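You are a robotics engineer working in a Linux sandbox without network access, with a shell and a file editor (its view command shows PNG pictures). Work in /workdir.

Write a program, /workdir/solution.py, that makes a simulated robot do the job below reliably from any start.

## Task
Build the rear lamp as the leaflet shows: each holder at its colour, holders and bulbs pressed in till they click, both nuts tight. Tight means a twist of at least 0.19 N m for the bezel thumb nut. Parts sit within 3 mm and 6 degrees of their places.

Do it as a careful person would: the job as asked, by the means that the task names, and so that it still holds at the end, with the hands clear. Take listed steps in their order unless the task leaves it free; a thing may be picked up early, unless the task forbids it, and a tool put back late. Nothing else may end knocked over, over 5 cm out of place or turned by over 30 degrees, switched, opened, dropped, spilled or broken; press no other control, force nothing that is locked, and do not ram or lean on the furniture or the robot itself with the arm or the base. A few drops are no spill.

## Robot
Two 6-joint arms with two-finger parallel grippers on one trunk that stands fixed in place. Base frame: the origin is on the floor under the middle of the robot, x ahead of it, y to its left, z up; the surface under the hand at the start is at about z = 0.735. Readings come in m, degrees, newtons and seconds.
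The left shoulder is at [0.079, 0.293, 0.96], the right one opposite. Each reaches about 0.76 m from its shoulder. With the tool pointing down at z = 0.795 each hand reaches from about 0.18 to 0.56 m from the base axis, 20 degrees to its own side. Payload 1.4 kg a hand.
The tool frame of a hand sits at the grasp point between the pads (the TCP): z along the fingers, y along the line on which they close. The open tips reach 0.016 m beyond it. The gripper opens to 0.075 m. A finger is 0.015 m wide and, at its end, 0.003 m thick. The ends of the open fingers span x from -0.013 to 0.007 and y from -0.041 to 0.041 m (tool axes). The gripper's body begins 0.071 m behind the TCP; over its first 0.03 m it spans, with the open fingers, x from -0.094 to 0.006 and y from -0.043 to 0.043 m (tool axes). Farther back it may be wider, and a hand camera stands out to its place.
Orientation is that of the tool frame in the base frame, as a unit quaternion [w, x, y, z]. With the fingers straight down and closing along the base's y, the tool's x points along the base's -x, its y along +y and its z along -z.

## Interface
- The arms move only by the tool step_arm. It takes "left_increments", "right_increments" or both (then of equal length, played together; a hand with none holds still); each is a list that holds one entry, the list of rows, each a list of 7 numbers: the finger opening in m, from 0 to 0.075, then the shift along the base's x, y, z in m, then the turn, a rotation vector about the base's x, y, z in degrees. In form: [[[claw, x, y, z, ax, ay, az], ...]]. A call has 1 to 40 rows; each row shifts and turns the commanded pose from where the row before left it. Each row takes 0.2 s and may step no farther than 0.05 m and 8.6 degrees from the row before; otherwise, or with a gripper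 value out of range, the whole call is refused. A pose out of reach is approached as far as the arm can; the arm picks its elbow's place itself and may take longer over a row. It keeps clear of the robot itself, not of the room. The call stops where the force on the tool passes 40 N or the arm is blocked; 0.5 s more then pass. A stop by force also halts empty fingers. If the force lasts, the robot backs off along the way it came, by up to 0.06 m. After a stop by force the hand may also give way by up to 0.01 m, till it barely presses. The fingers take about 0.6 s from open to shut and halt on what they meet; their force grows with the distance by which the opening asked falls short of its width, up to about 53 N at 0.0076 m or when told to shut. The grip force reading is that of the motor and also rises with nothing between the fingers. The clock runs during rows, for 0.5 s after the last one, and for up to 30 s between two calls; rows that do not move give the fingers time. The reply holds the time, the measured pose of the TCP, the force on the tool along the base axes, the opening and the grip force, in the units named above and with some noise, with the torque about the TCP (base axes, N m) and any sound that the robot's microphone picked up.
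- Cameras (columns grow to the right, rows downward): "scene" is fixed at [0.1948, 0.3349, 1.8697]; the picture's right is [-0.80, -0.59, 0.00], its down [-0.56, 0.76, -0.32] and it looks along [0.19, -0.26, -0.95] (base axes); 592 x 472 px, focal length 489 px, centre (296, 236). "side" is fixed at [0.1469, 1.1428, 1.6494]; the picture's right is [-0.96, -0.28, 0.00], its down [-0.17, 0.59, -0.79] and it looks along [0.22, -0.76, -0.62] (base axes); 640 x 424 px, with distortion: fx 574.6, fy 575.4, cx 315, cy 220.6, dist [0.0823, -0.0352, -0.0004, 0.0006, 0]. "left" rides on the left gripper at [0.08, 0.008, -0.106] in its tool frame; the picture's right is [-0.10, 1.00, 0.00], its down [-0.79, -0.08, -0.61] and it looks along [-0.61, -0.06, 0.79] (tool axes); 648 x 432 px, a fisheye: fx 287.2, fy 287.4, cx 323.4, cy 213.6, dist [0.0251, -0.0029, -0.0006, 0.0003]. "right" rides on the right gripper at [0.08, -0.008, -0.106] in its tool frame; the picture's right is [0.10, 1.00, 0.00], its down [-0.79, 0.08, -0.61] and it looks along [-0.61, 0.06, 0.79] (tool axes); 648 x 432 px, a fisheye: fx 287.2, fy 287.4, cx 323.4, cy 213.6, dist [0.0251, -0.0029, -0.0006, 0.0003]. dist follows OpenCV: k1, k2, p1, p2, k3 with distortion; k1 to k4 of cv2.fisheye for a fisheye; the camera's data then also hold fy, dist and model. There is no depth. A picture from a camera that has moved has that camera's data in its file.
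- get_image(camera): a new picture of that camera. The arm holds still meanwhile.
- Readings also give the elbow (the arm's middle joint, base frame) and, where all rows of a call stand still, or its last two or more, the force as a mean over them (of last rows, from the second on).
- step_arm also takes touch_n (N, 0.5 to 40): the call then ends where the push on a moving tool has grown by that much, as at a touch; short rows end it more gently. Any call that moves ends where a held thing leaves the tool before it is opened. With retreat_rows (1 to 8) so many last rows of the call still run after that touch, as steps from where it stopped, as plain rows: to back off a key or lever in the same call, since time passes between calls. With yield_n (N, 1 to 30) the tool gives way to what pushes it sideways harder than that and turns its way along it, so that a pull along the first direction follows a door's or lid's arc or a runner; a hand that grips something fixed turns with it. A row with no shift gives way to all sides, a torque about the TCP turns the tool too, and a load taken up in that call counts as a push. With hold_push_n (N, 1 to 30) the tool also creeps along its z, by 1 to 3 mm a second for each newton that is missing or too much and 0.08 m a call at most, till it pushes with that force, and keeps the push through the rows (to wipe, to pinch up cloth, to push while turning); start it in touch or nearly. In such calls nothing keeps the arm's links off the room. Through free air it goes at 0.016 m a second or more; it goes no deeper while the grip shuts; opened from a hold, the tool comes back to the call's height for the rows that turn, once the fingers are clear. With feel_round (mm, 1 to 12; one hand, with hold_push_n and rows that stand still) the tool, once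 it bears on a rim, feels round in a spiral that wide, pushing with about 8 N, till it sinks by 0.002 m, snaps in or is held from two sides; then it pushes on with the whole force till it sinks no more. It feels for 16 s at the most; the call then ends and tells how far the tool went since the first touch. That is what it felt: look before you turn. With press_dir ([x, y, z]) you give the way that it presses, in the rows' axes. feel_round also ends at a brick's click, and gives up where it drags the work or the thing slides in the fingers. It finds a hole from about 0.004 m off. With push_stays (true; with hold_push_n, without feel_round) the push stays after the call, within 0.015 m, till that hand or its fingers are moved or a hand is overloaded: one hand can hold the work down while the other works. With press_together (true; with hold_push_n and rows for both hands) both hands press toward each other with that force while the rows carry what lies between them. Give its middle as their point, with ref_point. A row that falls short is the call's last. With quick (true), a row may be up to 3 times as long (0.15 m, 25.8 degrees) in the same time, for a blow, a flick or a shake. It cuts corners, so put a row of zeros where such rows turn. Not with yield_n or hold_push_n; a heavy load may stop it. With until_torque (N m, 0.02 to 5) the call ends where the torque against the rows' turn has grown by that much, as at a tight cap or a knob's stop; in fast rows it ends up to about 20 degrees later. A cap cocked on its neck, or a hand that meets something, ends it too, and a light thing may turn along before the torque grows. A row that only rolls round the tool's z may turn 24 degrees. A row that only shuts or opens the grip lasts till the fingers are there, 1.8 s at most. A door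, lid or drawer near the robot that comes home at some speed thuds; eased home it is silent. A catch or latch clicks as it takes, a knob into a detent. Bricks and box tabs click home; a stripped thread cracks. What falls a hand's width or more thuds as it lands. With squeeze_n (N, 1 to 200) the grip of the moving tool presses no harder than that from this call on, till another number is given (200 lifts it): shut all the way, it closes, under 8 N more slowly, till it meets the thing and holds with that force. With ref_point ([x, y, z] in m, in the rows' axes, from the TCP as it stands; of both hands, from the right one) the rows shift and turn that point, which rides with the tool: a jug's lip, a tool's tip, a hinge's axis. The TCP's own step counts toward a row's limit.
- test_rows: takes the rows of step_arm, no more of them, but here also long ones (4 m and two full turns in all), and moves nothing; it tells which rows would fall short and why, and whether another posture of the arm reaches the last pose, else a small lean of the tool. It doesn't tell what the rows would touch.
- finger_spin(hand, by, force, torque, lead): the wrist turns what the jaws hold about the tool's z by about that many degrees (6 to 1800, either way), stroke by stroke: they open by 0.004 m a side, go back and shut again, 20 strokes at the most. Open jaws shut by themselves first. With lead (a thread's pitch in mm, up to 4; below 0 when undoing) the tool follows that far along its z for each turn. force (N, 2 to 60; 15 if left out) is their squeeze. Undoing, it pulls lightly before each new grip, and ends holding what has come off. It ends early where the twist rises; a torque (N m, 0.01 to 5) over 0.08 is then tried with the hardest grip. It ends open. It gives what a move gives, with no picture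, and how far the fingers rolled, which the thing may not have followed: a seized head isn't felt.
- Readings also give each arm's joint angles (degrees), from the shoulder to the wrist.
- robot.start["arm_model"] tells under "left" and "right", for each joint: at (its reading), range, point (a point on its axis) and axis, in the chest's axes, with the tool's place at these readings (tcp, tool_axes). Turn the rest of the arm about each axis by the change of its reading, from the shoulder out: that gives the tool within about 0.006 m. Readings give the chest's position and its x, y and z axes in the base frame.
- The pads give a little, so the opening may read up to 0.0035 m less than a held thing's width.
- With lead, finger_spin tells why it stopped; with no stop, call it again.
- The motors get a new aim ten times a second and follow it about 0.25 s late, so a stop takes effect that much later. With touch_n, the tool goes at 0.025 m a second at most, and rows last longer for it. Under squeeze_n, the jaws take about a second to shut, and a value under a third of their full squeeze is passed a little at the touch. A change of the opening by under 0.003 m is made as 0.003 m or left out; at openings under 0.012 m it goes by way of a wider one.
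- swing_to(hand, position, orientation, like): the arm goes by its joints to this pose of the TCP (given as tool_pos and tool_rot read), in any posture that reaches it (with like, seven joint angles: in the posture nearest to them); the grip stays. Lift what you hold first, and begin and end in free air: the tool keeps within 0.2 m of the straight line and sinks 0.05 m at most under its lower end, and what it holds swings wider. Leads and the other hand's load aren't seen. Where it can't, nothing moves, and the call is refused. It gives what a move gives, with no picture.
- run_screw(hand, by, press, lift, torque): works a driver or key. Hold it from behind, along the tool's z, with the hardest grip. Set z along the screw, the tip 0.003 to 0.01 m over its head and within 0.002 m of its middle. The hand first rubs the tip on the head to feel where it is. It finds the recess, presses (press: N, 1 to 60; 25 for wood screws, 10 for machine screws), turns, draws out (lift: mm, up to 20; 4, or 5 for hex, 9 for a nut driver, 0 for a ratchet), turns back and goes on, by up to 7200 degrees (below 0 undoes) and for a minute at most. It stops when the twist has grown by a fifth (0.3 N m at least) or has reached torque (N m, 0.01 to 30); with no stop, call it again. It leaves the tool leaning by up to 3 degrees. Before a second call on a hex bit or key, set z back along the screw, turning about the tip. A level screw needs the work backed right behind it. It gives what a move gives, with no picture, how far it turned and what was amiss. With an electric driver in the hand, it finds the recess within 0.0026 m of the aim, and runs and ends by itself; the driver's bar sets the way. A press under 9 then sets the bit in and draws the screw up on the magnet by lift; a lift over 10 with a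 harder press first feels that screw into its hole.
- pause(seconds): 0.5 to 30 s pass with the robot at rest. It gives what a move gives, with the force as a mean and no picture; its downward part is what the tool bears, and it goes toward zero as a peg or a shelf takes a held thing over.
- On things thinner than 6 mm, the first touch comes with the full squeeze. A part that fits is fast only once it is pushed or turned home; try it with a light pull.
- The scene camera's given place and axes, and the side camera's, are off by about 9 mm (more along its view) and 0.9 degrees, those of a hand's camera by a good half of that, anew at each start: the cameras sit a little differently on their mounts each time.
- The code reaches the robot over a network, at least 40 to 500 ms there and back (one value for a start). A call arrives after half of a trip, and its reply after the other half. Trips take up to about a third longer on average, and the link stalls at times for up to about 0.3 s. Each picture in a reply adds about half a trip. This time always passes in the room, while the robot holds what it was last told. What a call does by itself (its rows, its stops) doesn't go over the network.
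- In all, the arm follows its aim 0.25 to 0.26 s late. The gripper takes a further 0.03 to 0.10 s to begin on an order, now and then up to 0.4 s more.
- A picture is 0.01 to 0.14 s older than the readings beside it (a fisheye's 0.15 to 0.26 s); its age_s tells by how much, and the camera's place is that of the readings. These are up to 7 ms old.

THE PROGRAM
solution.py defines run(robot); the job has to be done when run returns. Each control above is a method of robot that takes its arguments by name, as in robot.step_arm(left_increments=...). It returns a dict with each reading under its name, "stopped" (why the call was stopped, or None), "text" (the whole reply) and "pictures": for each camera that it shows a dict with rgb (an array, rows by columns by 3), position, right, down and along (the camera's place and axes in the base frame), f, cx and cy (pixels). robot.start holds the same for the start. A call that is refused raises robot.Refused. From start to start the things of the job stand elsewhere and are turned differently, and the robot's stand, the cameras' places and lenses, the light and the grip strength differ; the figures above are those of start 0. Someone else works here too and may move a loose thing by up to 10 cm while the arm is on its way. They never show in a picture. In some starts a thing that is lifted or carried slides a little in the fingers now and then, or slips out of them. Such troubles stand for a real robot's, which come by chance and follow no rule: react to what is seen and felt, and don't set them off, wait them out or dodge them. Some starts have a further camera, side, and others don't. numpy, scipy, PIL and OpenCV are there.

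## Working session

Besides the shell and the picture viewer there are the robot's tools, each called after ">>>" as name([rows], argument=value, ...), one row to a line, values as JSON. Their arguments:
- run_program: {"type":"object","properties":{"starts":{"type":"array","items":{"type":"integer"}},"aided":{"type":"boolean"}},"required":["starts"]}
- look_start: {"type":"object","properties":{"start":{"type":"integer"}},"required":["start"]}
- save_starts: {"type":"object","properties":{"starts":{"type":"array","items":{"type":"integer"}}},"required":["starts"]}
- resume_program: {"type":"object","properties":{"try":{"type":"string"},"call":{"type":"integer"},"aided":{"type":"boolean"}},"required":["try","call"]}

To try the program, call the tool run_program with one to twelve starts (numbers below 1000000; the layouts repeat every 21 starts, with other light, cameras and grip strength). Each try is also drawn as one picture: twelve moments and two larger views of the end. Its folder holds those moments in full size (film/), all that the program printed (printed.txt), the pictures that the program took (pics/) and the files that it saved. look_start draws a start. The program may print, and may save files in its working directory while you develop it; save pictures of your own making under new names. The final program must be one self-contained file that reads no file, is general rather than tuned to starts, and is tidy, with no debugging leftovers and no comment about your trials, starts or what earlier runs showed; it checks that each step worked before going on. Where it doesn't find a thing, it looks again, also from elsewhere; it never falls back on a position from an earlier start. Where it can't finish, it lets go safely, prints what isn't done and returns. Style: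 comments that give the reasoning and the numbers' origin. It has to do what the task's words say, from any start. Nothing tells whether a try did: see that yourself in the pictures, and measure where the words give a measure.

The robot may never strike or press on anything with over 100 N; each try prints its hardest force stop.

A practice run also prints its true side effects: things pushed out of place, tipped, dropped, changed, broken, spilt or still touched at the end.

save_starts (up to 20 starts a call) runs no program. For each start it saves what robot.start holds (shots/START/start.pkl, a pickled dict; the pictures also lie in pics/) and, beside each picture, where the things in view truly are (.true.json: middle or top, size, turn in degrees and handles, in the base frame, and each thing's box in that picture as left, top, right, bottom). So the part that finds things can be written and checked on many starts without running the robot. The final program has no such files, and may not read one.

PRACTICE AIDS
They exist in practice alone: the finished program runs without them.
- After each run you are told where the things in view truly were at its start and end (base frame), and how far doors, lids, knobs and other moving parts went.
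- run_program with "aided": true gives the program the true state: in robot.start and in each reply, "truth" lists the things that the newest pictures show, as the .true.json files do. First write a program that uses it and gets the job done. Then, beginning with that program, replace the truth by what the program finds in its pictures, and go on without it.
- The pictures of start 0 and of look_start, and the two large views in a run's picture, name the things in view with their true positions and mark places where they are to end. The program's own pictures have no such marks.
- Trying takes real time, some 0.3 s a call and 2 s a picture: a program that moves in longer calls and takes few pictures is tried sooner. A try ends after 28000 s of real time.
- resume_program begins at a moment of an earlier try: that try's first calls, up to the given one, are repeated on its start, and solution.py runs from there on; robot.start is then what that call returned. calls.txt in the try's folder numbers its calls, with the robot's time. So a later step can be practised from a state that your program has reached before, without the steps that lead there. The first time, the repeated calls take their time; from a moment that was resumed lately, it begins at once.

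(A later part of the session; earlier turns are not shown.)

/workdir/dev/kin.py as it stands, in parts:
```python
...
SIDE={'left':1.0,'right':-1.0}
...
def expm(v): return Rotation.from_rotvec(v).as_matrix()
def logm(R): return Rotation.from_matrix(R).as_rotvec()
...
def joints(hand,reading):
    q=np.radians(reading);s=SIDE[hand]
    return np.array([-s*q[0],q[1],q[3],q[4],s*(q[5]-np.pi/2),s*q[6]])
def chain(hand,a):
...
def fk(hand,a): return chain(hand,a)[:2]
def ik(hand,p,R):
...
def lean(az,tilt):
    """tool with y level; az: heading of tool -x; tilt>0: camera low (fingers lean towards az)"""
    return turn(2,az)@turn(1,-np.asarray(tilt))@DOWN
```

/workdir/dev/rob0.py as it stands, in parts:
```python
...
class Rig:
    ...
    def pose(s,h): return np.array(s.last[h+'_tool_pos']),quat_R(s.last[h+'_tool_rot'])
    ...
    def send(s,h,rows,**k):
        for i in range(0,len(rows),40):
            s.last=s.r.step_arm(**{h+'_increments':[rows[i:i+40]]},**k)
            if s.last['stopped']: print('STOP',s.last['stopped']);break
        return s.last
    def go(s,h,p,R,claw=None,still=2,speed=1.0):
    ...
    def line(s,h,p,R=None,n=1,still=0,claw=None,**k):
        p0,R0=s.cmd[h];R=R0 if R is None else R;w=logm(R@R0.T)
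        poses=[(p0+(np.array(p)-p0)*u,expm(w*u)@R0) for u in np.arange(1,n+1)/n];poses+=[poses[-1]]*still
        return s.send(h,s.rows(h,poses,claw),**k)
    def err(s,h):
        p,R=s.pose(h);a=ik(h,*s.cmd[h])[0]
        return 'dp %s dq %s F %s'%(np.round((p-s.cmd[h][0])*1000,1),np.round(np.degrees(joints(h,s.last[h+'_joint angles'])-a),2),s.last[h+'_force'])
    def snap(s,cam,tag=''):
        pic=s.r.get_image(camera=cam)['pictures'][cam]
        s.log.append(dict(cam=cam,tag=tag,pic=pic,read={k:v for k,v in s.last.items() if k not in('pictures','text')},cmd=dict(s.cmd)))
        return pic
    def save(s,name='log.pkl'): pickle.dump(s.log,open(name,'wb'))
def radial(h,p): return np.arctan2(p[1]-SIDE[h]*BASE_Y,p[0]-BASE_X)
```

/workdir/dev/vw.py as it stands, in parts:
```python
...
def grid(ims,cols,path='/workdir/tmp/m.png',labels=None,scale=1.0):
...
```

View /workdir/tmp/m.png

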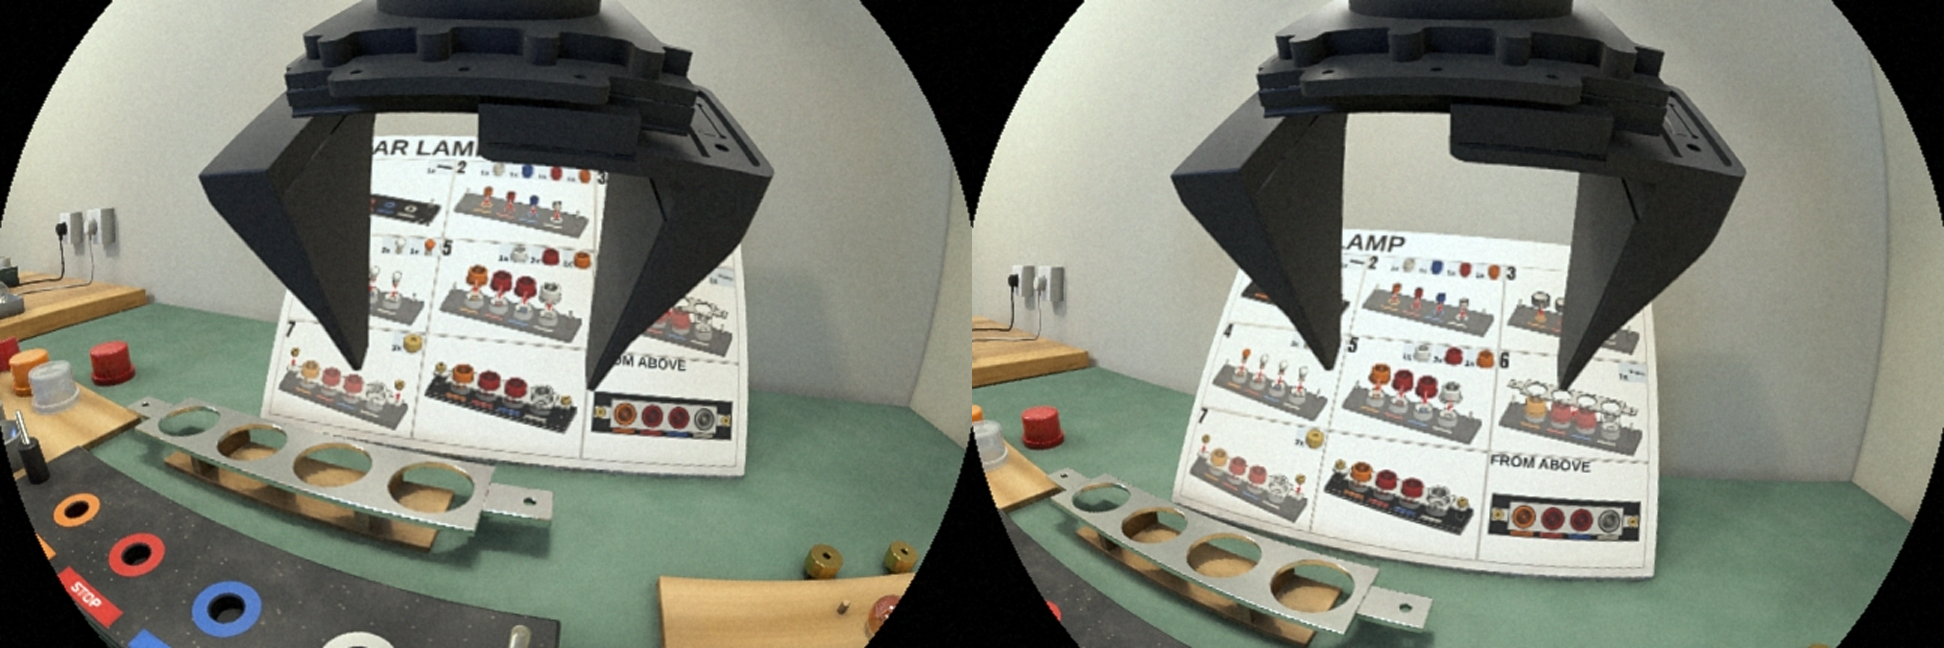

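View /workdir/tmp/m2.png

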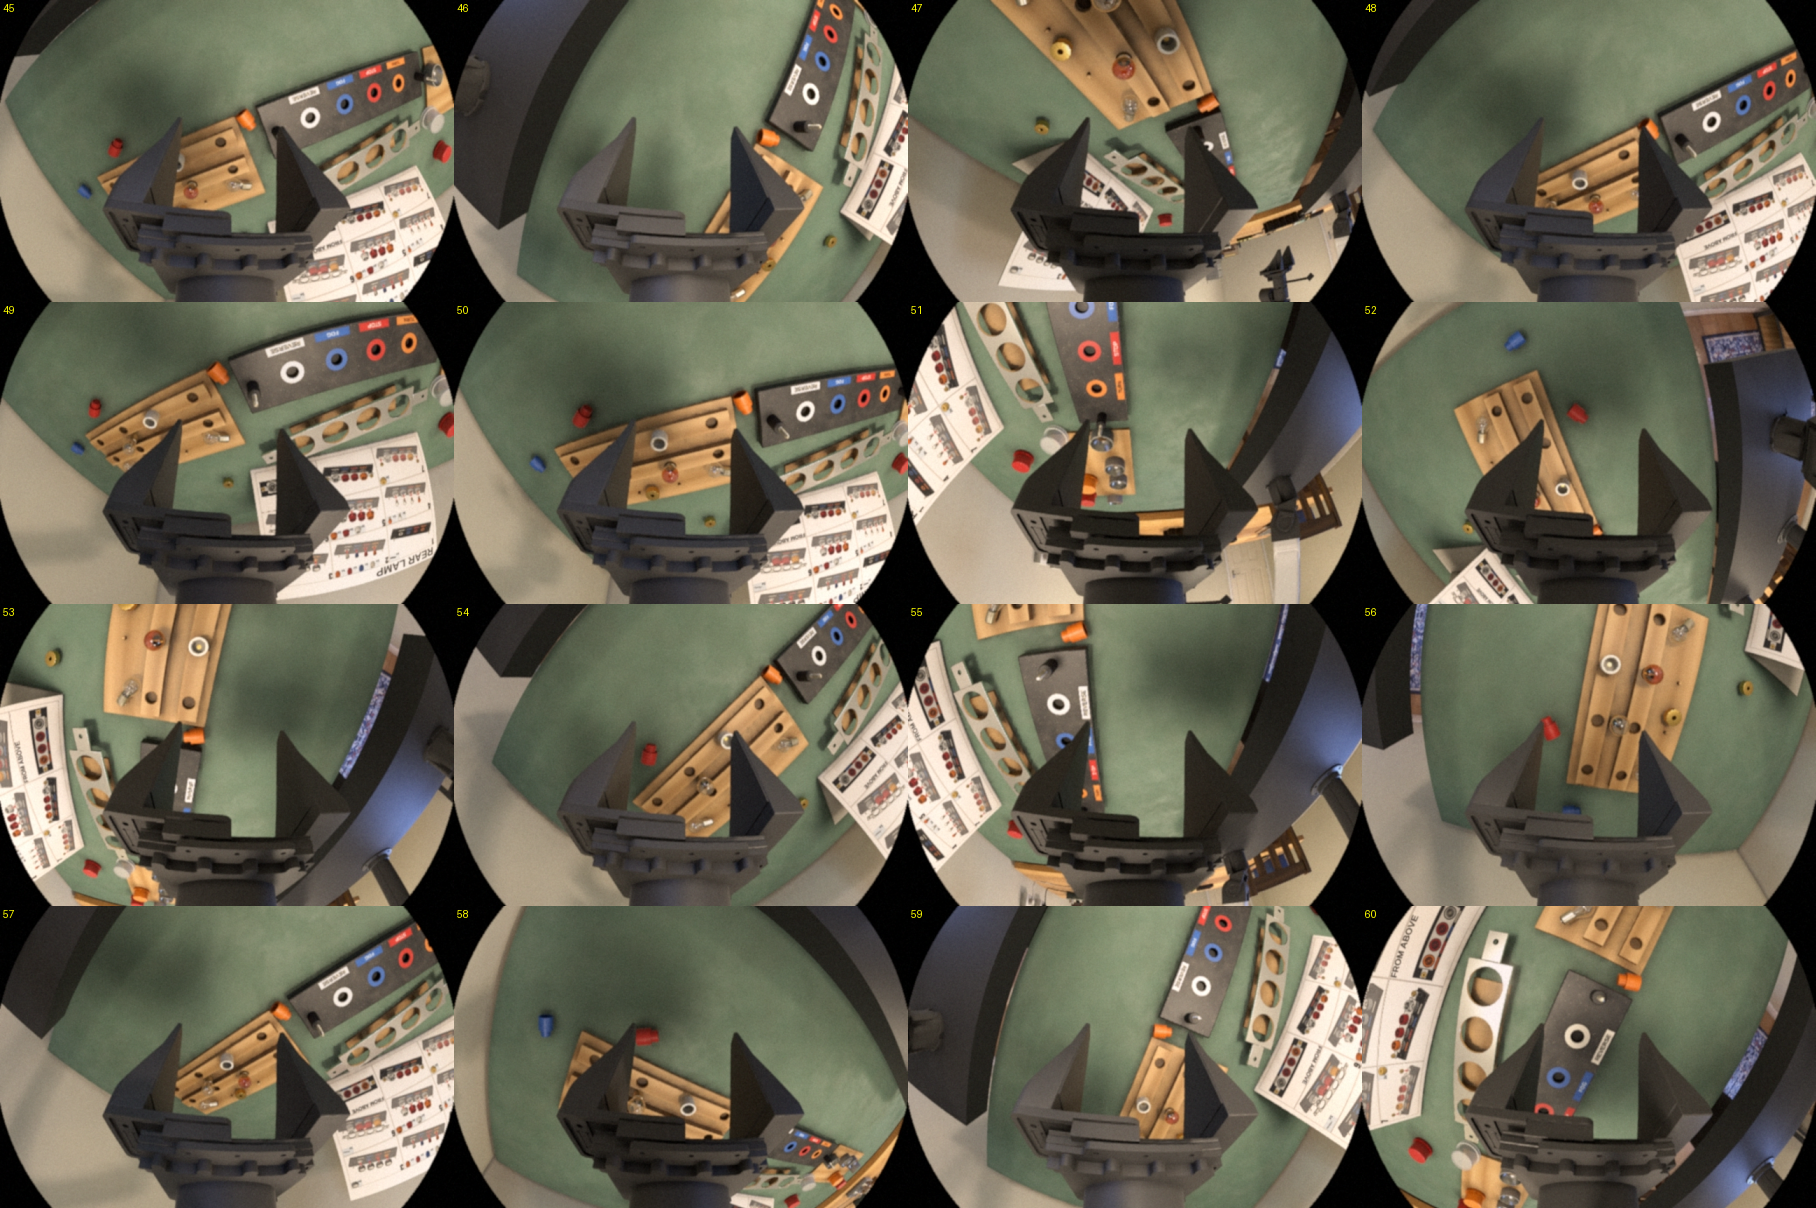

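```bash
cd /workdir/dev; cat > cam.py <<'E'
import numpy as np,cv2
from kin import *
class Cam:
    def __init__(s,pic,p=None,R=None):
        s.rgb=pic['rgb'];s.f=np.array([pic['f'],pic.get('fy',pic['f'])]);s.c=np.array([pic['cx'],pic['cy']])
        s.k=np.array(pic.get('dist',[0]*5),float);s.fish=pic.get('model')=='fisheye'
        s.p=np.array(pic['position'],float) if p is None else p
        if R is None:
            R=np.array([pic['right'],pic['down'],pic['along']],float).T;u,_,v=np.linalg.svd(R);R=u@v
        s.R=R
    def pix(s,X):
        x,y,z=X[...,0],X[...,1],X[...,2];r=np.hypot(x,y)+1e-12;k=s.k
        if s.fish:
            t=np.arctan2(r,z);t2=t*t;g=t*(1+t2*(k[0]+t2*(k[1]+t2*(k[2]+t2*k[3]))))/r
            return np.stack([x*g,y*g],-1)*s.f+s.c
        z=np.maximum(z,1e-3);x=x/z;y=y/z;r2=np.minimum(x*x+y*y,3);g=1+r2*(k[0]+r2*(k[1]+r2*k[4]))
        return np.stack([x*g+2*k[2]*x*y+k[3]*(r2+2*x*x),y*g+k[2]*(r2+2*y*y)+2*k[3]*x*y],-1)*s.f+s.c
    def proj(s,P): return s.pix((np.asarray(P,float)-s.p)@s.R)
    def rayc(s,uv):
        d=(np.asarray(uv,float)-s.c)/s.f;k=s.k
        if s.fish:
            r=np.linalg.norm(d,axis=-1)+1e-12;t=r.copy()
            for _ in range(6):
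                t2=t*t;t=r/(1+t2*(k[0]+t2*(k[1]+t2*(k[2]+t2*k[3]))))
            return np.concatenate([d*(np.sin(t)/r)[...,None],np.cos(t)[...,None]],-1)
        x=d.copy()
        for _ in range(8):
            r2=(x*x).sum(-1,keepdims=True);x=d/(1+r2*(k[0]+r2*(k[1]+r2*k[4])))
        v=np.concatenate([x,np.ones_like(x[...,:1])],-1);return v/np.linalg.norm(v,axis=-1,keepdims=True)
    def ray(s,uv): return s.rayc(uv)@s.R.T
    def onplane(s,uv,z):
        d=s.ray(uv);return s.p+d*((z-s.p[2])/d[...,2])[...,None]
def top(c,z,x0,x1,y0,y1,res,img=None):
    X,Y=np.meshgrid(np.arange(x1,x0,-res),np.arange(y1,y0,-res),indexing='ij')
    uv=c.proj(np.stack([X,Y,X*0+z],-1)).astype(np.float32)
    return cv2.remap(c.rgb if img is None else img,uv[...,0],uv[...,1],cv2.INTER_CUBIC),uv
E
cat > ba0.py <<'E'
import sys,pickle,numpy as np,cv2
from cam import *;from vw import grid
run=sys.argv[1]
L=pickle.load(open(f'../runs/{run}/log.pkl','rb'))
V=[l for l in L if l['tag'] in('cal','leaflet')]
masks={}
for h in SIDE:
    st=np.stack([l['pic']['rgb'].max(-1) for l in V if l['cam']==h]);m=np.percentile(st,80,axis=0)>95
    m=cv2.morphologyEx(m.astype(np.uint8),cv2.MORPH_OPEN,np.ones((9,9)))
    masks[h]=cv2.erode(m,np.ones((15,15)))
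sift=cv2.SIFT_create(contrastThreshold=0.015,enable_precise_upscale=True)
F=[];tops=[]
for l in V:
    c=Cam(l['pic']);im,uv=top(c,0.75,0.15,0.8,-0.7,0.7,0.001)
    m=cv2.remap(masks[l['cam']],uv[...,0],uv[...,1],cv2.INTER_NEAREST)
    X,Y=np.meshgrid(np.arange(0.8,0.15,-0.001),np.arange(0.7,-0.7,-0.001),indexing='ij')
    m[np.hypot(X-c.p[0],Y-c.p[1])>1.6*(c.p[2]-0.75)]=0
    g=cv2.cvtColor(im,cv2.COLOR_RGB2GRAY)
    kp=sift.detect(g,m);seen=set();k2=[]
    for k in kp:
        if k.pt in seen or k.size>30 or k.size<2.5: continue
        seen.add(k.pt);k.angle=0;k2.append(k)
    kp,des=sift.compute(g,k2)
    P=np.array([[0.8-k.pt[1]*0.001,0.7-k.pt[0]*0.001,0.75] for k in kp]).reshape(-1,3)
    F.append((P,c.proj(P),des,c));tops.append(im*m[...,None])
grid([tops[i] for i in (0,3,31,33)],2,scale=0.6)
par={}
def find(a):
    while par.setdefault(a,a)!=a: a=par[a]
    return a
bf=cv2.BFMatcher()
for i in range(len(F)):
    for j in range(i):
        Pi,ui,di,ci=F[i];Pj,uj,dj,cj=F[j]
        if len(Pi)<5 or len(Pj)<5: continue
        D=np.linalg.norm(Pi[:,None]-Pj[None],axis=-1)<0.06
        S=np.sqrt(np.maximum((di**2).sum(1)[:,None]+(dj**2).sum(1)[None]-2*di@dj.T,0));S[~D]=1e4
        b=S.argmin(1);ss=np.sort(S,1);ok=(ss[:,0]<0.7*ss[:,1])&(ss[:,0]<220)&(S.argmin(0)[b]==np.arange(len(b)))
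        a=np.nonzero(ok)[0];b=b[a]
        if len(a)<10: continue
        H,inl=cv2.findHomography(Pi[a,:2],Pj[b,:2],cv2.RANSAC,0.005)
        if H is None or inl.sum()<9: continue
        for x,y in zip(a[inl[:,0]>0],b[inl[:,0]>0]): par[find((i,x))]=find((j,y))
T={}
for k in list(par): T.setdefault(find(k),[]).append(k)
T=[t for t in T.values() if len(t)>=3 and len({a for a,_ in t})==len(t)]
print(len(T),sum(map(len,T)),np.bincount([a for t in T for a,_ in t]))
obs=np.array([[a,n,*F[a][1][b]] for n,t in enumerate(T) for a,b in t]);X=np.array([np.mean([F[a][0][b] for a,b in t],0) for t in T])
pickle.dump((V,obs,X),open(f'../tmp/ba_{run}.pkl','wb'))
E
python3 ba0.py 005_start13; python3 ba0.py 005_start0
```

```text
1015 5300 [ 25  36  62  63  50  78 114  62  29   1 134  82  71  85 143  65  21  63
  68  31 154  27  65  64  24  70  16  74  34  97 159  94  62 105 169 128
 109  17  81 140 103  52 120   6 249 137  71 146  84  34 158 116 118 236
 105  35  96  80 155 121  56  50]
837 4638 [ 11  35  37  65  50  74  76  58  43   3 142  96  62  68 116  72  29  52
  73  28 138  33  60  70   7  68   9  48  36  59 142 106  45  84 134 121
  85  28  57 133  89  31 100  16 175 128  65 122  58  30 118 102 139 203
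  69  52  69  59 144 116  48  44   8]
```

View /workdir/tmp/m.png

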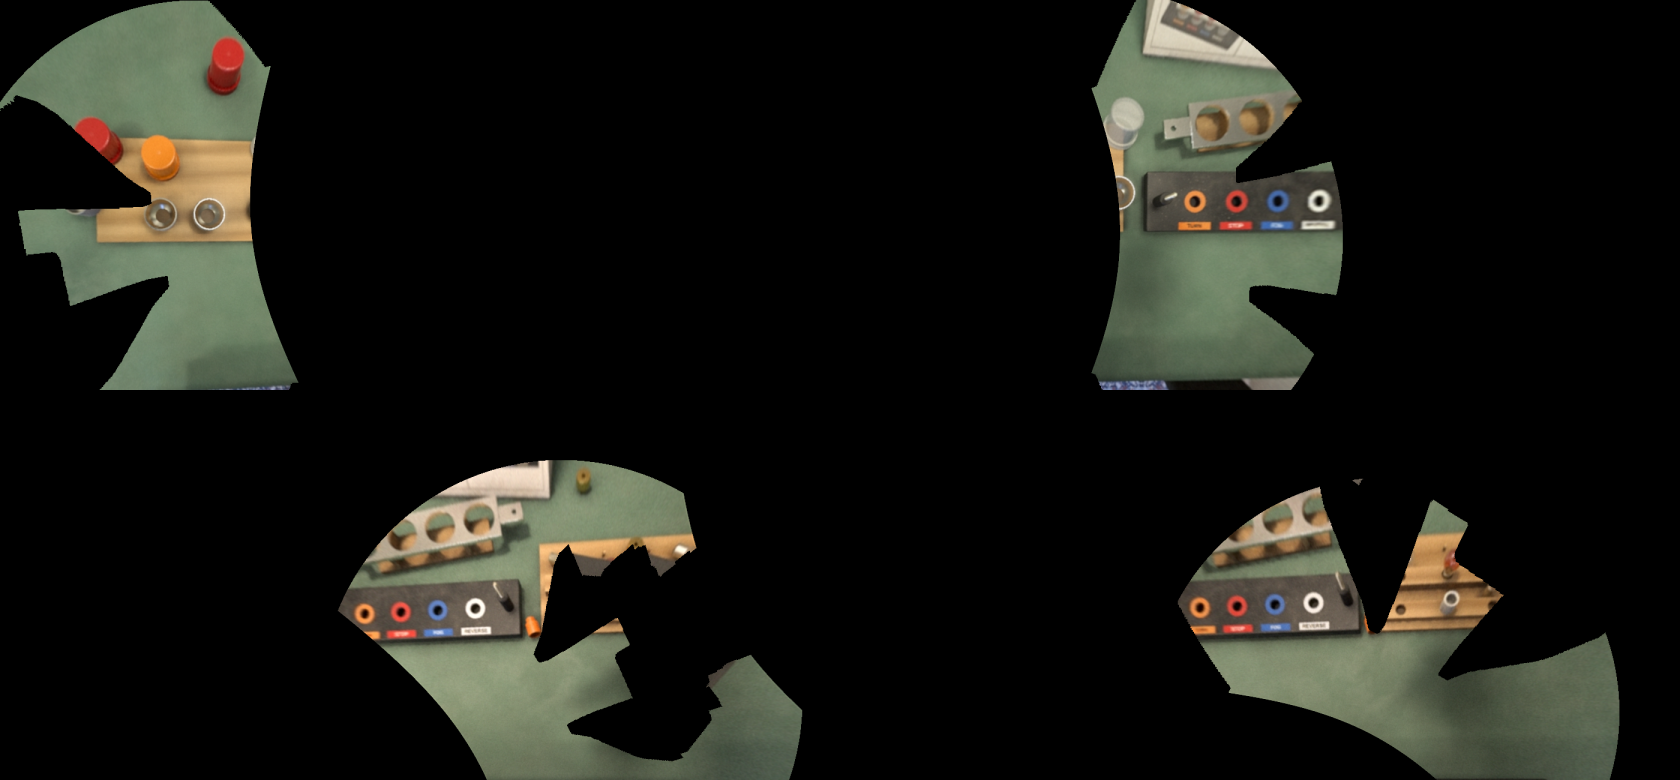

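```bash
cd /workdir/dev; cat > ba1.py <<'E'
import sys,pickle,numpy as np,cv2,scipy.sparse as sp,scipy.sparse.linalg as sl
from cam import *
np.set_printoptions(precision=2,suppress=True,linewidth=220)
run=sys.argv[1]
V,obs,X=pickle.load(open(f'../tmp/ba_{run}.pkl','rb'))
vi=obs[:,0].astype(int);pi=obs[:,1].astype(int);uv=obs[:,2:]
C0=[Cam(l['pic']) for l in V];c0=C0[0]
P=np.array([c.p for c in C0]);R=np.array([c.R for c in C0]);P0=P.copy();R0=R.copy()
col=np.array([V[a]['pic']['rgb'][int(v),int(u)] for a,(u,v) in zip(vi,uv)]).astype(float)
green=np.bincount(pi,(col[:,1]>col[:,0]*1.1)&(col[:,1]>col[:,2]*1.05))/np.bincount(pi)>0.9
print('green',green.sum())
nv,nx=len(V),len(X)
for it in range(25):
    Xc=np.einsum('ni,nij->nj',X[pi]-P[vi],R[vi]);e=c0.pix(Xc)-uv
    Jc=np.stack([(c0.pix(Xc+1e-6*np.eye(3)[k])-c0.pix(Xc))/1e-6 for k in range(3)],-1)
    JX=Jc@np.swapaxes(R[vi],1,2);Jw=np.cross(JX,(X[pi]-P[vi])[:,None])
    n=np.linalg.norm(e,axis=1);sc=max(0.5,8*0.7**it);w=1/np.sqrt(1+(n/sc)**2)/0.4
    rows=np.repeat(np.arange(2*len(e)),9)
    cols=np.concatenate([6*vi[:,None]+np.arange(6),6*nv+3*pi[:,None]+np.arange(3)],1);cols=np.repeat(cols,2,0).ravel()
    J=sp.csr_matrix(((np.concatenate([-JX,Jw,JX],-1)*w[:,None,None]).ravel(),(rows,cols)),shape=(2*len(e),6*nv+3*nx))
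    pr=np.concatenate([np.concatenate([P-P0,logm(R@np.swapaxes(R0,1,2))],1).ravel(),((X-[0,0,0.735])*[0,0,1]).ravel()])
    wz=np.where(green,1/0.001/np.sqrt(1+((X[:,2]-0.735)/max(0.001,0.02*0.7**it))**2),1/0.3)
    pw=np.concatenate([np.tile([1/0.05]*3+[1/0.3]*3,nv),np.stack([wz*0+1e-2,wz*0+1e-2,wz],1).ravel()])**2
    d=sl.spsolve((J.T@J+sp.diags(pw)).tocsc(),-(J.T@(e*w[:,None]).ravel()+pw*pr))
    dv=d[:6*nv].reshape(-1,6);P+=dv[:,:3];R=expm(dv[:,3:])@R;X+=d[6*nv:].reshape(-1,3)
print('median px',np.median(n),np.mean(n<1),'green z',np.percentile(X[green,2],[10,30,50,70,90])*1000)
cnt=np.bincount(vi,n<1,nv)
print('z hist',np.histogram(X[:,2],np.arange(0.73,0.78,0.001))[0])
for i,l in enumerate(V):
    h=l['cam'];a=joints(h,l['read'][h+'_joint angles']);pt,Rt=fk(h,a)
    if cnt[i]>40 and i%2==0: print(i,h[0],int(cnt[i]),np.degrees(a).round(0),'dp(tool)',Rt.T@(P[i]-P0[i])*1000,'dw(tool)',Rt.T@np.degrees(logm(R[i]@R0[i].T)),'dw',np.degrees(logm(R[i]@R0[i].T)))
pickle.dump((P,R,X,cnt,n),open(f'../tmp/ba1_{run}.pkl','wb'))
E
python3 ba1.py 005_start13
```

```text
green 108
median px 0.30125704743816617 0.8109433962264151 green z [732.49 734.84 735.07 735.21 741.43]
z hist [ 5  5 10  9 47 46 19 15 22 15 24 18 31 29 28 17 21 33 40 54 86 90 32 19 16 19 26 19 11 10  7 11 13  9 12 14  6  2  8  8  8  9  7  7  6  6  8  1  3  7]
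2 l 54 [ 10.  22.  93.  54. -11. -44.] dp(tool) [-2.73 -0.92  5.05] dw(tool) [-0.84  2.93  0.42] dw [ 2.43  1.88 -0.17]
6 l 92 [-31.  15.  97.  67.   0. -12.] dp(tool) [-3.77  4.84  1.43] dw(tool) [-2.91  2.29  0.81] dw [ 3.69 -0.34 -0.77]
10 l 103 [-24.  29.  76.  62.   5.  23.] dp(tool) [-1.23  3.21  6.34] dw(tool) [-3.94  0.69  0.77] dw [4.02 0.63 0.18]
12 l 58 [-52.  52.  49.  74.   5.  46.] dp(tool) [-1.16  3.89 11.15] dw(tool) [-4.15 -0.95  0.67] dw [ 4.1  -1.31 -0.16]
14 l 111 [-17.   7. 104.  61.   9.  49.] dp(tool) [-1.04  2.22  6.62] dw(tool) [-3.94 -1.    1.24] dw [ 4.01  1.38 -0.38]
18 l 57 [-29.  11. 100.  56. -20. -56.] dp(tool) [ 0.87  4.25 -0.6 ] dw(tool) [ 0.01  3.57 -0.53] dw [3.57 0.36 0.45]
20 l 131 [-30.  24.  86.  55.   6.  19.] dp(tool) [-0.91  4.01  5.89] dw(tool) [-3.8   0.93  0.8 ] dw [3.97 0.27 0.31]
22 l 56 [-28.   5. 116.  58.  22.  88.] dp(tool) [-3.73  3.48  8.25] dw(tool) [-2.61 -2.86  1.6 ] dw [ 3.98  1.22 -0.52]
30 r 128 [ 10.  29.  85.  75.   7. -37.] dp(tool) [ 2.12 -6.85 10.14] dw(tool) [-1.8  -1.79 -2.55] dw [ 1.18 -2.63  2.16]
32 r 50 [-1. 32. 85. 54. 12. 55.] dp(tool) [-1.88 -3.52  5.01] dw(tool) [ 1.14 -2.16 -2.25] dw [ 0.82 -2.62  1.87]
34 r 137 [ 22.  23.  92.  58.  -9. -50.] dp(tool) [ 3.61 -6.83  4.08] dw(tool) [-1.73 -0.81 -1.79] dw [ 0.77 -1.36  2.1 ]
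36 r 88 [47. 46. 46. 75.  8. 34.] dp(tool) [-6.81 -2.25 10.79] dw(tool) [ 0.69 -2.57 -2.4 ] dw [ 2.36 -1.62  2.15]
38 r 64 [ 22.  20. 102.  60. -11.  76.] dp(tool) [-8.34 -2.89  4.05] dw(tool) [ 1.66 -2.34 -1.61] dw [ 2.5  -0.96  1.9 ]
40 r 75 [36. 20. 97. 60.  3. 50.] dp(tool) [-7.69 -2.16  6.98] dw(tool) [ 1.03 -2.61 -2.09] dw [ 2.55 -1.3   2.01]
42 r 95 [ 18.   4. 116.  58.  -7. -63.] dp(tool) [ 2.5  -7.14  1.48] dw(tool) [-1.62 -0.16 -1.88] dw [ 0.85 -1.06  2.09]
44 r 214 [ -0.  19.  98.  71.  24. -70.] dp(tool) [ -1.47 -13.26   4.99] dw(tool) [-1.86 -0.27 -3.13] dw [ 0.67 -2.95  2.04]
46 r 60 [-17.  34.  71.  69.   5.  37.] dp(tool) [-1.15 -5.43  5.54] dw(tool) [ 0.61 -2.21 -2.25] dw [-0.09 -2.38  2.15]
48 r 64 [-15.  13. 112.  44.   2.  11.] dp(tool) [-0.24 -4.4   2.6 ] dw(tool) [-0.18 -2.   -2.33] dw [-0.4  -1.98  2.32]
50 r 116 [ 35.  30.  79.  66.  -3. -30.] dp(tool) [ 1.53 -2.96  5.91] dw(tool) [-1.54 -1.41 -2.06] dw [ 1.4  -1.31  2.22]
52 r 97 [ 12.  20.  98.  57.  -1. -14.] dp(tool) [ 1.8  -3.52  6.06] dw(tool) [-1.11 -2.01 -2.  ] dw [ 0.84 -2.04  2.1 ]
54 r 81 [-11.  46.  51.  76.   4.  30.] dp(tool) [ 0.41 -3.52  6.87] dw(tool) [ 0.46 -2.54 -2.28] dw [ 0.16 -2.66  2.19]
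56 r 71 [-13.   7. 116.  36.   0.   1.] dp(tool) [ 0.02 -4.87  1.59] dw(tool) [-0.44 -1.86 -2.3 ] dw [-0.77 -1.73  2.32]
58 r 131 [36. 33. 71. 75.  3. 71.] dp(tool) [-8.49 -4.72  8.35] dw(tool) [ 1.91 -2.34 -2.18] dw [ 2.82 -1.26  2.09]
60 r 41 [ 29.  46.  66.  35. -12. -18.] dp(tool) [ 3.88 -3.95  3.09] dw(tool) [-1.02 -1.67 -1.71] dw [ 0.08 -1.67  1.99]
```

```bash
cd /workdir/dev; python3 ba1.py 005_start0 | head -3; cat > ba2.py <<'E'
import sys,pickle,numpy as np
from cam import *
np.set_printoptions(precision=2,suppress=True,linewidth=220)
def grav(h,a):
    p,R,pts,ax=chain(h,a)
    coms=[(1,(pts[1]+pts[2])/2,1.2),(2,(pts[2]+pts[3])/2,0.9),(3,(pts[3]+pts[4])/2,0.45),(4,pts[4]+R[:,2]*0.02,0.4),(5,pts[4]+R[:,2]*0.09+R[:,0]*0.01,0.55)]
    return np.array([sum(ax[j]@np.cross(c-pts[j],[0,0,-9.8*m]) for k,c,m in coms if k>=j) for j in range(6)])
for run in sys.argv[1:]:
    V,obs,X=pickle.load(open(f'../tmp/ba_{run}.pkl','rb'));P,R,X,cnt,n=pickle.load(open(f'../tmp/ba1_{run}.pkl','rb'))
    for h in SIDE:
        D=[]
        for i,l in enumerate(V):
            if l['cam']!=h or cnt[i]<35: continue
            c=Cam(l['pic']);a=joints(h,l['read'][h+'_joint angles']);pt,Rt,pts,ax=chain(h,a)
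            Jq=np.concatenate([np.cross(ax,c.p-pts),ax],1).T
            Z=np.zeros((3,3));Jm=np.block([[Rt,Z],[Z,Rt]]);Jb=np.block([[np.eye(3),np.cross(np.eye(3),c.p-pts[0]).T],[Z,np.eye(3)]])
            e=np.r_[P[i]-c.p,logm(R[i]@c.R.T)]
            ac=ik(h,*l['cmd'][h])[0]
            D.append((Jq,Jm,Jb,e,grav(h,a),a,ac-a,i))
        W=np.r_[[1/0.001]*3,[1/0.004]*3]
        def fit(name,f,pri):
            A=np.concatenate([f(*d)*W[:,None] for d in D]);b=np.concatenate([d[3]*W for d in D])
            x=np.linalg.solve(A.T@A+np.diag(1/np.array(pri)**2),A.T@b);r=((b-A@x).reshape(-1,6)/W)
            print(run,h,name,len(D),'rms mm',np.sqrt((r[:,:3]**2).mean(0))*1000,'deg',np.degrees(np.sqrt((r[:,3:]**2).mean(0))));return x,r
        pq=[0.05]*6;pm=[0.006]*3+[0.01]*3;pb=[0.01]*3+[0.05]*3
        fit('q+m',lambda Jq,Jm,Jb,e,g,a,dq,i:np.c_[Jq,Jm],pq+pm)
        fit('m+b',lambda Jq,Jm,Jb,e,g,a,dq,i:np.c_[Jm,Jb],[0.02]*3+[0.05]*3+pb)
        fit('q+m+b',lambda Jq,Jm,Jb,e,g,a,dq,i:np.c_[Jq,Jm,Jb],pq+pm+pb)
        x,r=fit('q+m+b+g',lambda Jq,Jm,Jb,e,g,a,dq,i:np.c_[Jq,Jm,Jb,Jq*g],pq+pm+pb+[0.01]*6)
        print('   q',np.degrees(x[:6]),'m',x[6:9]*1000,np.degrees(x[9:12]),'b',x[12:15]*1000,np.degrees(x[15:18]),'g deg/Nm',np.degrees(x[18:24]))
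        x,r=fit('q+m+b+g+s',lambda Jq,Jm,Jb,e,g,a,dq,i:np.c_[Jq,Jm,Jb,Jq*g,Jq*np.tanh(g/0.05),Jq*dq],pq+pm+pb+[0.01]*12+[0.5]*6)
        print('   q',np.degrees(x[:6]),'m',x[6:9]*1000,np.degrees(x[9:12]),'b',x[12:15]*1000,np.degrees(x[15:18]),'g',np.degrees(x[18:24]),'sg',np.degrees(x[24:30]),'dq',x[30:])
E
python3 ba2.py 005_start13 005_start0
```

```text
green 21
median px 0.34260458714371855 0.777490297542044 green z [734.67 734.87 735.06 735.12 735.55]
z hist [ 6 10 12 11 29 22 17 10 18 26 17 23 29 23 33 20 35 36 41 52 50 43 24 16 14 13 17 13  9 14 14  9  6  3  4  4 10  6  9  4  2  4  3  7  7  4  4  2  2  2]
005_start13 left q+m 20 rms mm [1.63 2.85 1.26] deg [0.17 0.18 0.17]
005_start13 left m+b 20 rms mm [1.58 2.29 4.24] deg [0.72 1.02 0.3 ]
005_start13 left q+m+b 20 rms mm [0.87 1.09 1.59] deg [0.17 0.19 0.17]
005_start13 left q+m+b+g 20 rms mm [0.83 0.96 1.17] deg [0.14 0.16 0.17]
   q [-0.32 -0.39  1.09  0.95  2.88 -0.11] m [-0.92  2.07  2.86] [-0.58 -0.49 -0.04] b [ 7.26 -2.02  1.29] [-0.13  0.04 -0.32] g deg/Nm [ 0.    0.09 -0.01  0.87  0.82 -0.  ]
005_start13 left q+m+b+g+s 20 rms mm [0.77 0.92 0.99] deg [0.13 0.15 0.13]
   q [-0.26 -0.31  1.05  0.94  2.91 -0.2 ] m [-0.9   1.98  3.68] [-0.51 -0.5  -0.04] b [ 6.97 -2.67  2.43] [-0.15 -0.02 -0.26] g [ 0.    0.09 -0.01  0.4   0.31 -0.  ] sg [ 0.   -0.01  0.04  0.11  0.11 -0.09] dq [-0.36 -0.25 -0.29 -0.31 -0.17 -0.01]
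005_start13 right q+m 28 rms mm [2.25 1.54 2.56] deg [0.22 0.36 0.16]
005_start13 right m+b 28 rms mm [1.18 1.15 3.53] deg [0.63 0.54 0.18]
005_start13 right q+m+b 28 rms mm [0.93 1.13 1.62] deg [0.18 0.3  0.17]
005_start13 right q+m+b+g 28 rms mm [0.9  1.03 1.53] deg [0.14 0.29 0.15]
   q [-0.06 -0.53  0.23 -2.8   1.05  2.27] m [-2.51 -2.91  1.27] [ 0.31 -0.49 -0.01] b [-8.68  2.58  1.82] [-0.14  0.4  -0.06] g deg/Nm [ 0.    0.04  0.1   0.42  0.54 -0.  ]
005_start13 right q+m+b+g+s 28 rms mm [0.83 0.87 1.45] deg [0.11 0.27 0.12]
   q [-0.06 -0.38  0.34 -2.94  1.1   2.27] m [-2.55 -3.12  1.32] [ 0.33 -0.52 -0.01] b [-8.97  2.76  2.65] [-0.14  0.33 -0.06] g [ 0.    0.05  0.08  0.03  0.19 -0.  ] sg [ 0.   -0.02  0.01  0.17  0.06 -0.02] dq [-0.62 -0.19 -0.19 -0.19 -0.12 -0.19]
005_start0 left q+m 19 rms mm [1.94 2.49 1.53] deg [0.32 0.36 0.18]
005_start0 left m+b 19 rms mm [2.39 3.1  2.97] deg [1.38 0.59 0.25]
005_start0 left q+m+b 19 rms mm [1.1  1.26 1.5 ] deg [0.21 0.24 0.18]
005_start0 left q+m+b+g 19 rms mm [0.99 1.12 1.2 ] deg [0.14 0.2  0.18]
   q [ 0.51  0.08  0.02  3.21 -2.29 -1.26] m [-0.21 -3.65  1.77] [-0.27 -0.6   0.12] b [6.56 3.21 1.64] [0.78 0.07 0.51] g deg/Nm [ 0.    0.08  0.04  0.85  1.23 -0.  ]
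005_start0 left q+m+b+g+s 19 rms mm [0.97 1.07 1.12] deg [0.11 0.18 0.13]
   q [ 0.51  0.12  0.28  3.32 -2.3  -1.25] m [-0.21 -3.61  2.13] [-0.22 -0.66  0.11] b [7.11 3.   1.64] [ 0.75 -0.04  0.51] g [ 0.    0.08 -0.01  0.08  0.4  -0.  ] sg [ 0.    0.    0.01  0.2   0.2  -0.03] dq [-0.28 -0.05 -0.12 -0.18 -0.17 -0.25]
005_start0 right q+m 25 rms mm [1.83 3.12 2.84] deg [0.37 0.36 0.25]
005_start0 right m+b 25 rms mm [1.74 3.02 3.46] deg [0.99 0.67 0.15]
005_start0 right q+m+b 25 rms mm [1.   1.39 1.6 ] deg [0.17 0.27 0.16]
005_start0 right q+m+b+g 25 rms mm [1.06 1.09 1.07] deg [0.16 0.22 0.14]
   q [-0.4  -0.97  0.66  3.66  2.29  0.4 ] m [-0.5  -2.34 -6.81] [-0.18 -0.55  0.02] b [  7.16   1.95 -15.88] [ 1.24 -0.19 -0.4 ] g deg/Nm [ 0.    0.14 -0.18  1.09  0.51 -0.  ]
005_start0 right q+m+b+g+s 25 rms mm [1.03 0.97 0.88] deg [0.14 0.2  0.08]
   q [-0.39 -1.11  0.63  3.85  2.3   0.4 ] m [-0.49 -2.6  -7.5 ] [-0.18 -0.57  0.03] b [  7.21   2.26 -17.77] [ 1.23 -0.22 -0.39] g [ 0.    0.16 -0.21  0.57  0.19 -0.  ] sg [ 0.   -0.04  0.03  0.11 -0.01 -0.01] dq [-0.36 -0.13 -0.23 -0.48 -0.26 -0.13]
```

```bash
cd /workdir; cat > solution.py <<'E'
import sys; sys.path.insert(0,'/workdir/dev')
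from rob0 import *
def run(robot):
    g=Rig(robot);rng=np.random.default_rng(2);out=open('out.txt','w')
    things=robot.start['truth']
    park={h:np.array([0.27,SIDE[h]*0.47,0.97]) for h in SIDE}
    for h in SIDE: g.go(h,park[h],lean(radial(h,park[h]),0))
    pts=[(t['name'],np.array(t['centre'])) for t in things]
    H=[t for t in things if 'housing' in t['name']][0];c=np.array(H['centre'])
    pts+=[('stud',c+[0,0.15,0]),('stud',c+[0,-0.15,0]),('sock',c+[0,0.07,0]),('sock',c+[0,-0.07,0]),('nut',np.array([0.6,-0.36,0.75])),('nut',np.array([0.6,-0.28,0.75]))]
    for h in SIDE:
        s=SIDE[h]
        for name,c in pts:
            if c[1]*s<(0.08*s) : continue
            for daz,t in [(0,25),(0.9,10),(-0.9,10)]:
                az=radial(h,c)+daz
                for back in [-0.02,0,0.02,0.04,0.06]:
                    p=np.array([c[0]-back*np.cos(az),c[1]-back*np.sin(az),0.835]);R=lean(az,np.radians(t))
                    if ik(h,p,R)[1]>0.15:
                        g.go(h,p,R);g.snap(h,'cal');g.log[-1]['what']=(name,c);break
        p=np.array([0.3,s*0.1,0.82]);R=lean(radial(h,p),0)
        def aim(a): return fk(h,a)
        for k in range(6):
            g.go(h,p+rng.normal(0,0.03,3)*[1,1,0.3]+[0,0,0.03],R,still=0);g.go(h,p,R,still=0);print(h,'go',g.err(h),file=out)
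            if k<2:
                for i in range(3): g.line(h,p,still=1);print('   still',g.err(h),file=out)
                a=ik(h,p,R)[0]
                for i in range(12):
                    a=a+np.radians(0.2)*(1 if k else -1);g.send(h,g.rows(h,[aim(a)]));print('   creep',np.degrees(ik(h,*g.pose(h))[0]-ik(h,p,R)[0]),np.degrees(a-ik(h,p,R)[0])[0],file=out)
            else:
                a=ik(h,p,R)[0];amps=[1.2,-1.0,0.8,-0.65,0.5,-0.4,0.3,-0.2,0]
                poses=[aim(a+np.radians(x)*np.array([1,1,-1,1,1,1])) for x in amps for _ in range(1+k%2)]
                g.send(h,g.rows(h,poses));print('   dither',1+k%2,g.err(h),file=out)
                g.line(h,p,still=1);print('   still',g.err(h),file=out)
        g.go(h,park[h],lean(radial(h,park[h]),0))
    g.save();out.close()
E
```

```text
(no output)
```

>>> run_program(starts=[13], aided=true)

```text
start 13: the program ran to its end; ended at 343 s after 226 calls; force stops 0; side effects: none; picture: runs/006_start13/film.png
truly, at the start (base frame, m): rear lamp housing middle [0.511, 0.08, 0.771], turned -88.0 degrees; reflector cup middle [0.487, 0.586, 0.756], turned -88.0 degrees; amber lens middle [0.584, 0.468, 0.763], turned -180.0 degrees; reflector cup middle [0.504, 0.504, 0.757], turned -114.0 degrees; red lens middle [0.677, 0.423, 0.754], turned -106.0 degrees; reflector cup middle [0.496, 0.392, 0.757], turned 180.0 degrees; red lens middle [0.582, 0.598, 0.76], turned 1.0 degrees; reflector cup middle [0.496, 0.316, 0.757], turned 180.0 degrees; clear lens middle [0.584, 0.392, 0.763], turned -180.0 degrees; lamp bezel middle [0.631, 0.093, 0.761], turned -87.0 degrees; orange bulb holder middle [0.468, -0.123, 0.746], turned 56.0 degrees; amber flasher bulb middle [0.564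, -0.292, 0.754], turned 157.0 degrees; red bulb holder middle [0.43, -0.304, 0.747], turned -128.0 degrees; clear signal bulb middle [0.509, -0.462, 0.749], turned 19.0 degrees; blue bulb holder middle [0.386, -0.413, 0.747], turned -22.0 degrees; clear signal bulb middle [0.571, -0.371, 0.754], turned 2.0 degrees
truly, at the end (base frame, m): rear lamp housing middle [0.511, 0.08, 0.771], turned -88.0 degrees; reflector cup middle [0.487, 0.586, 0.756], turned -88.0 degrees; amber lens middle [0.584, 0.468, 0.763], turned -180.0 degrees; reflector cup middle [0.504, 0.504, 0.757], turned -114.0 degrees; red lens middle [0.677, 0.423, 0.754], turned -106.0 degrees; reflector cup middle [0.496, 0.392, 0.757], turned 180.0 degrees; red lens middle [0.582, 0.598, 0.76], turned 1.0 degrees; reflector cup middle [0.496, 0.316, 0.757], turned 180.0 degrees; clear lens middle [0.584, 0.392, 0.763], turned -180.0 degrees; lamp bezel middle [0.631, 0.093, 0.761], turned -87.0 degrees; orange bulb holder middle [0.468, -0.123, 0.746], turned 56.0 degrees; amber flasher bulb middle [0.564, -0.292, 0.754], turned 157.0 degrees; red bulb holder middle [0.43, -0.304, 0.747], turned -128.0 degrees; clear signal bulb middle [0.509, -0.462, 0.749], turned 19.0 degrees; blue bulb holder middle [0.386, -0.413, 0.747], turned -22.0 degrees; clear signal bulb middle [0.571, -0.371, 0.754], turned 2.0 degrees
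```

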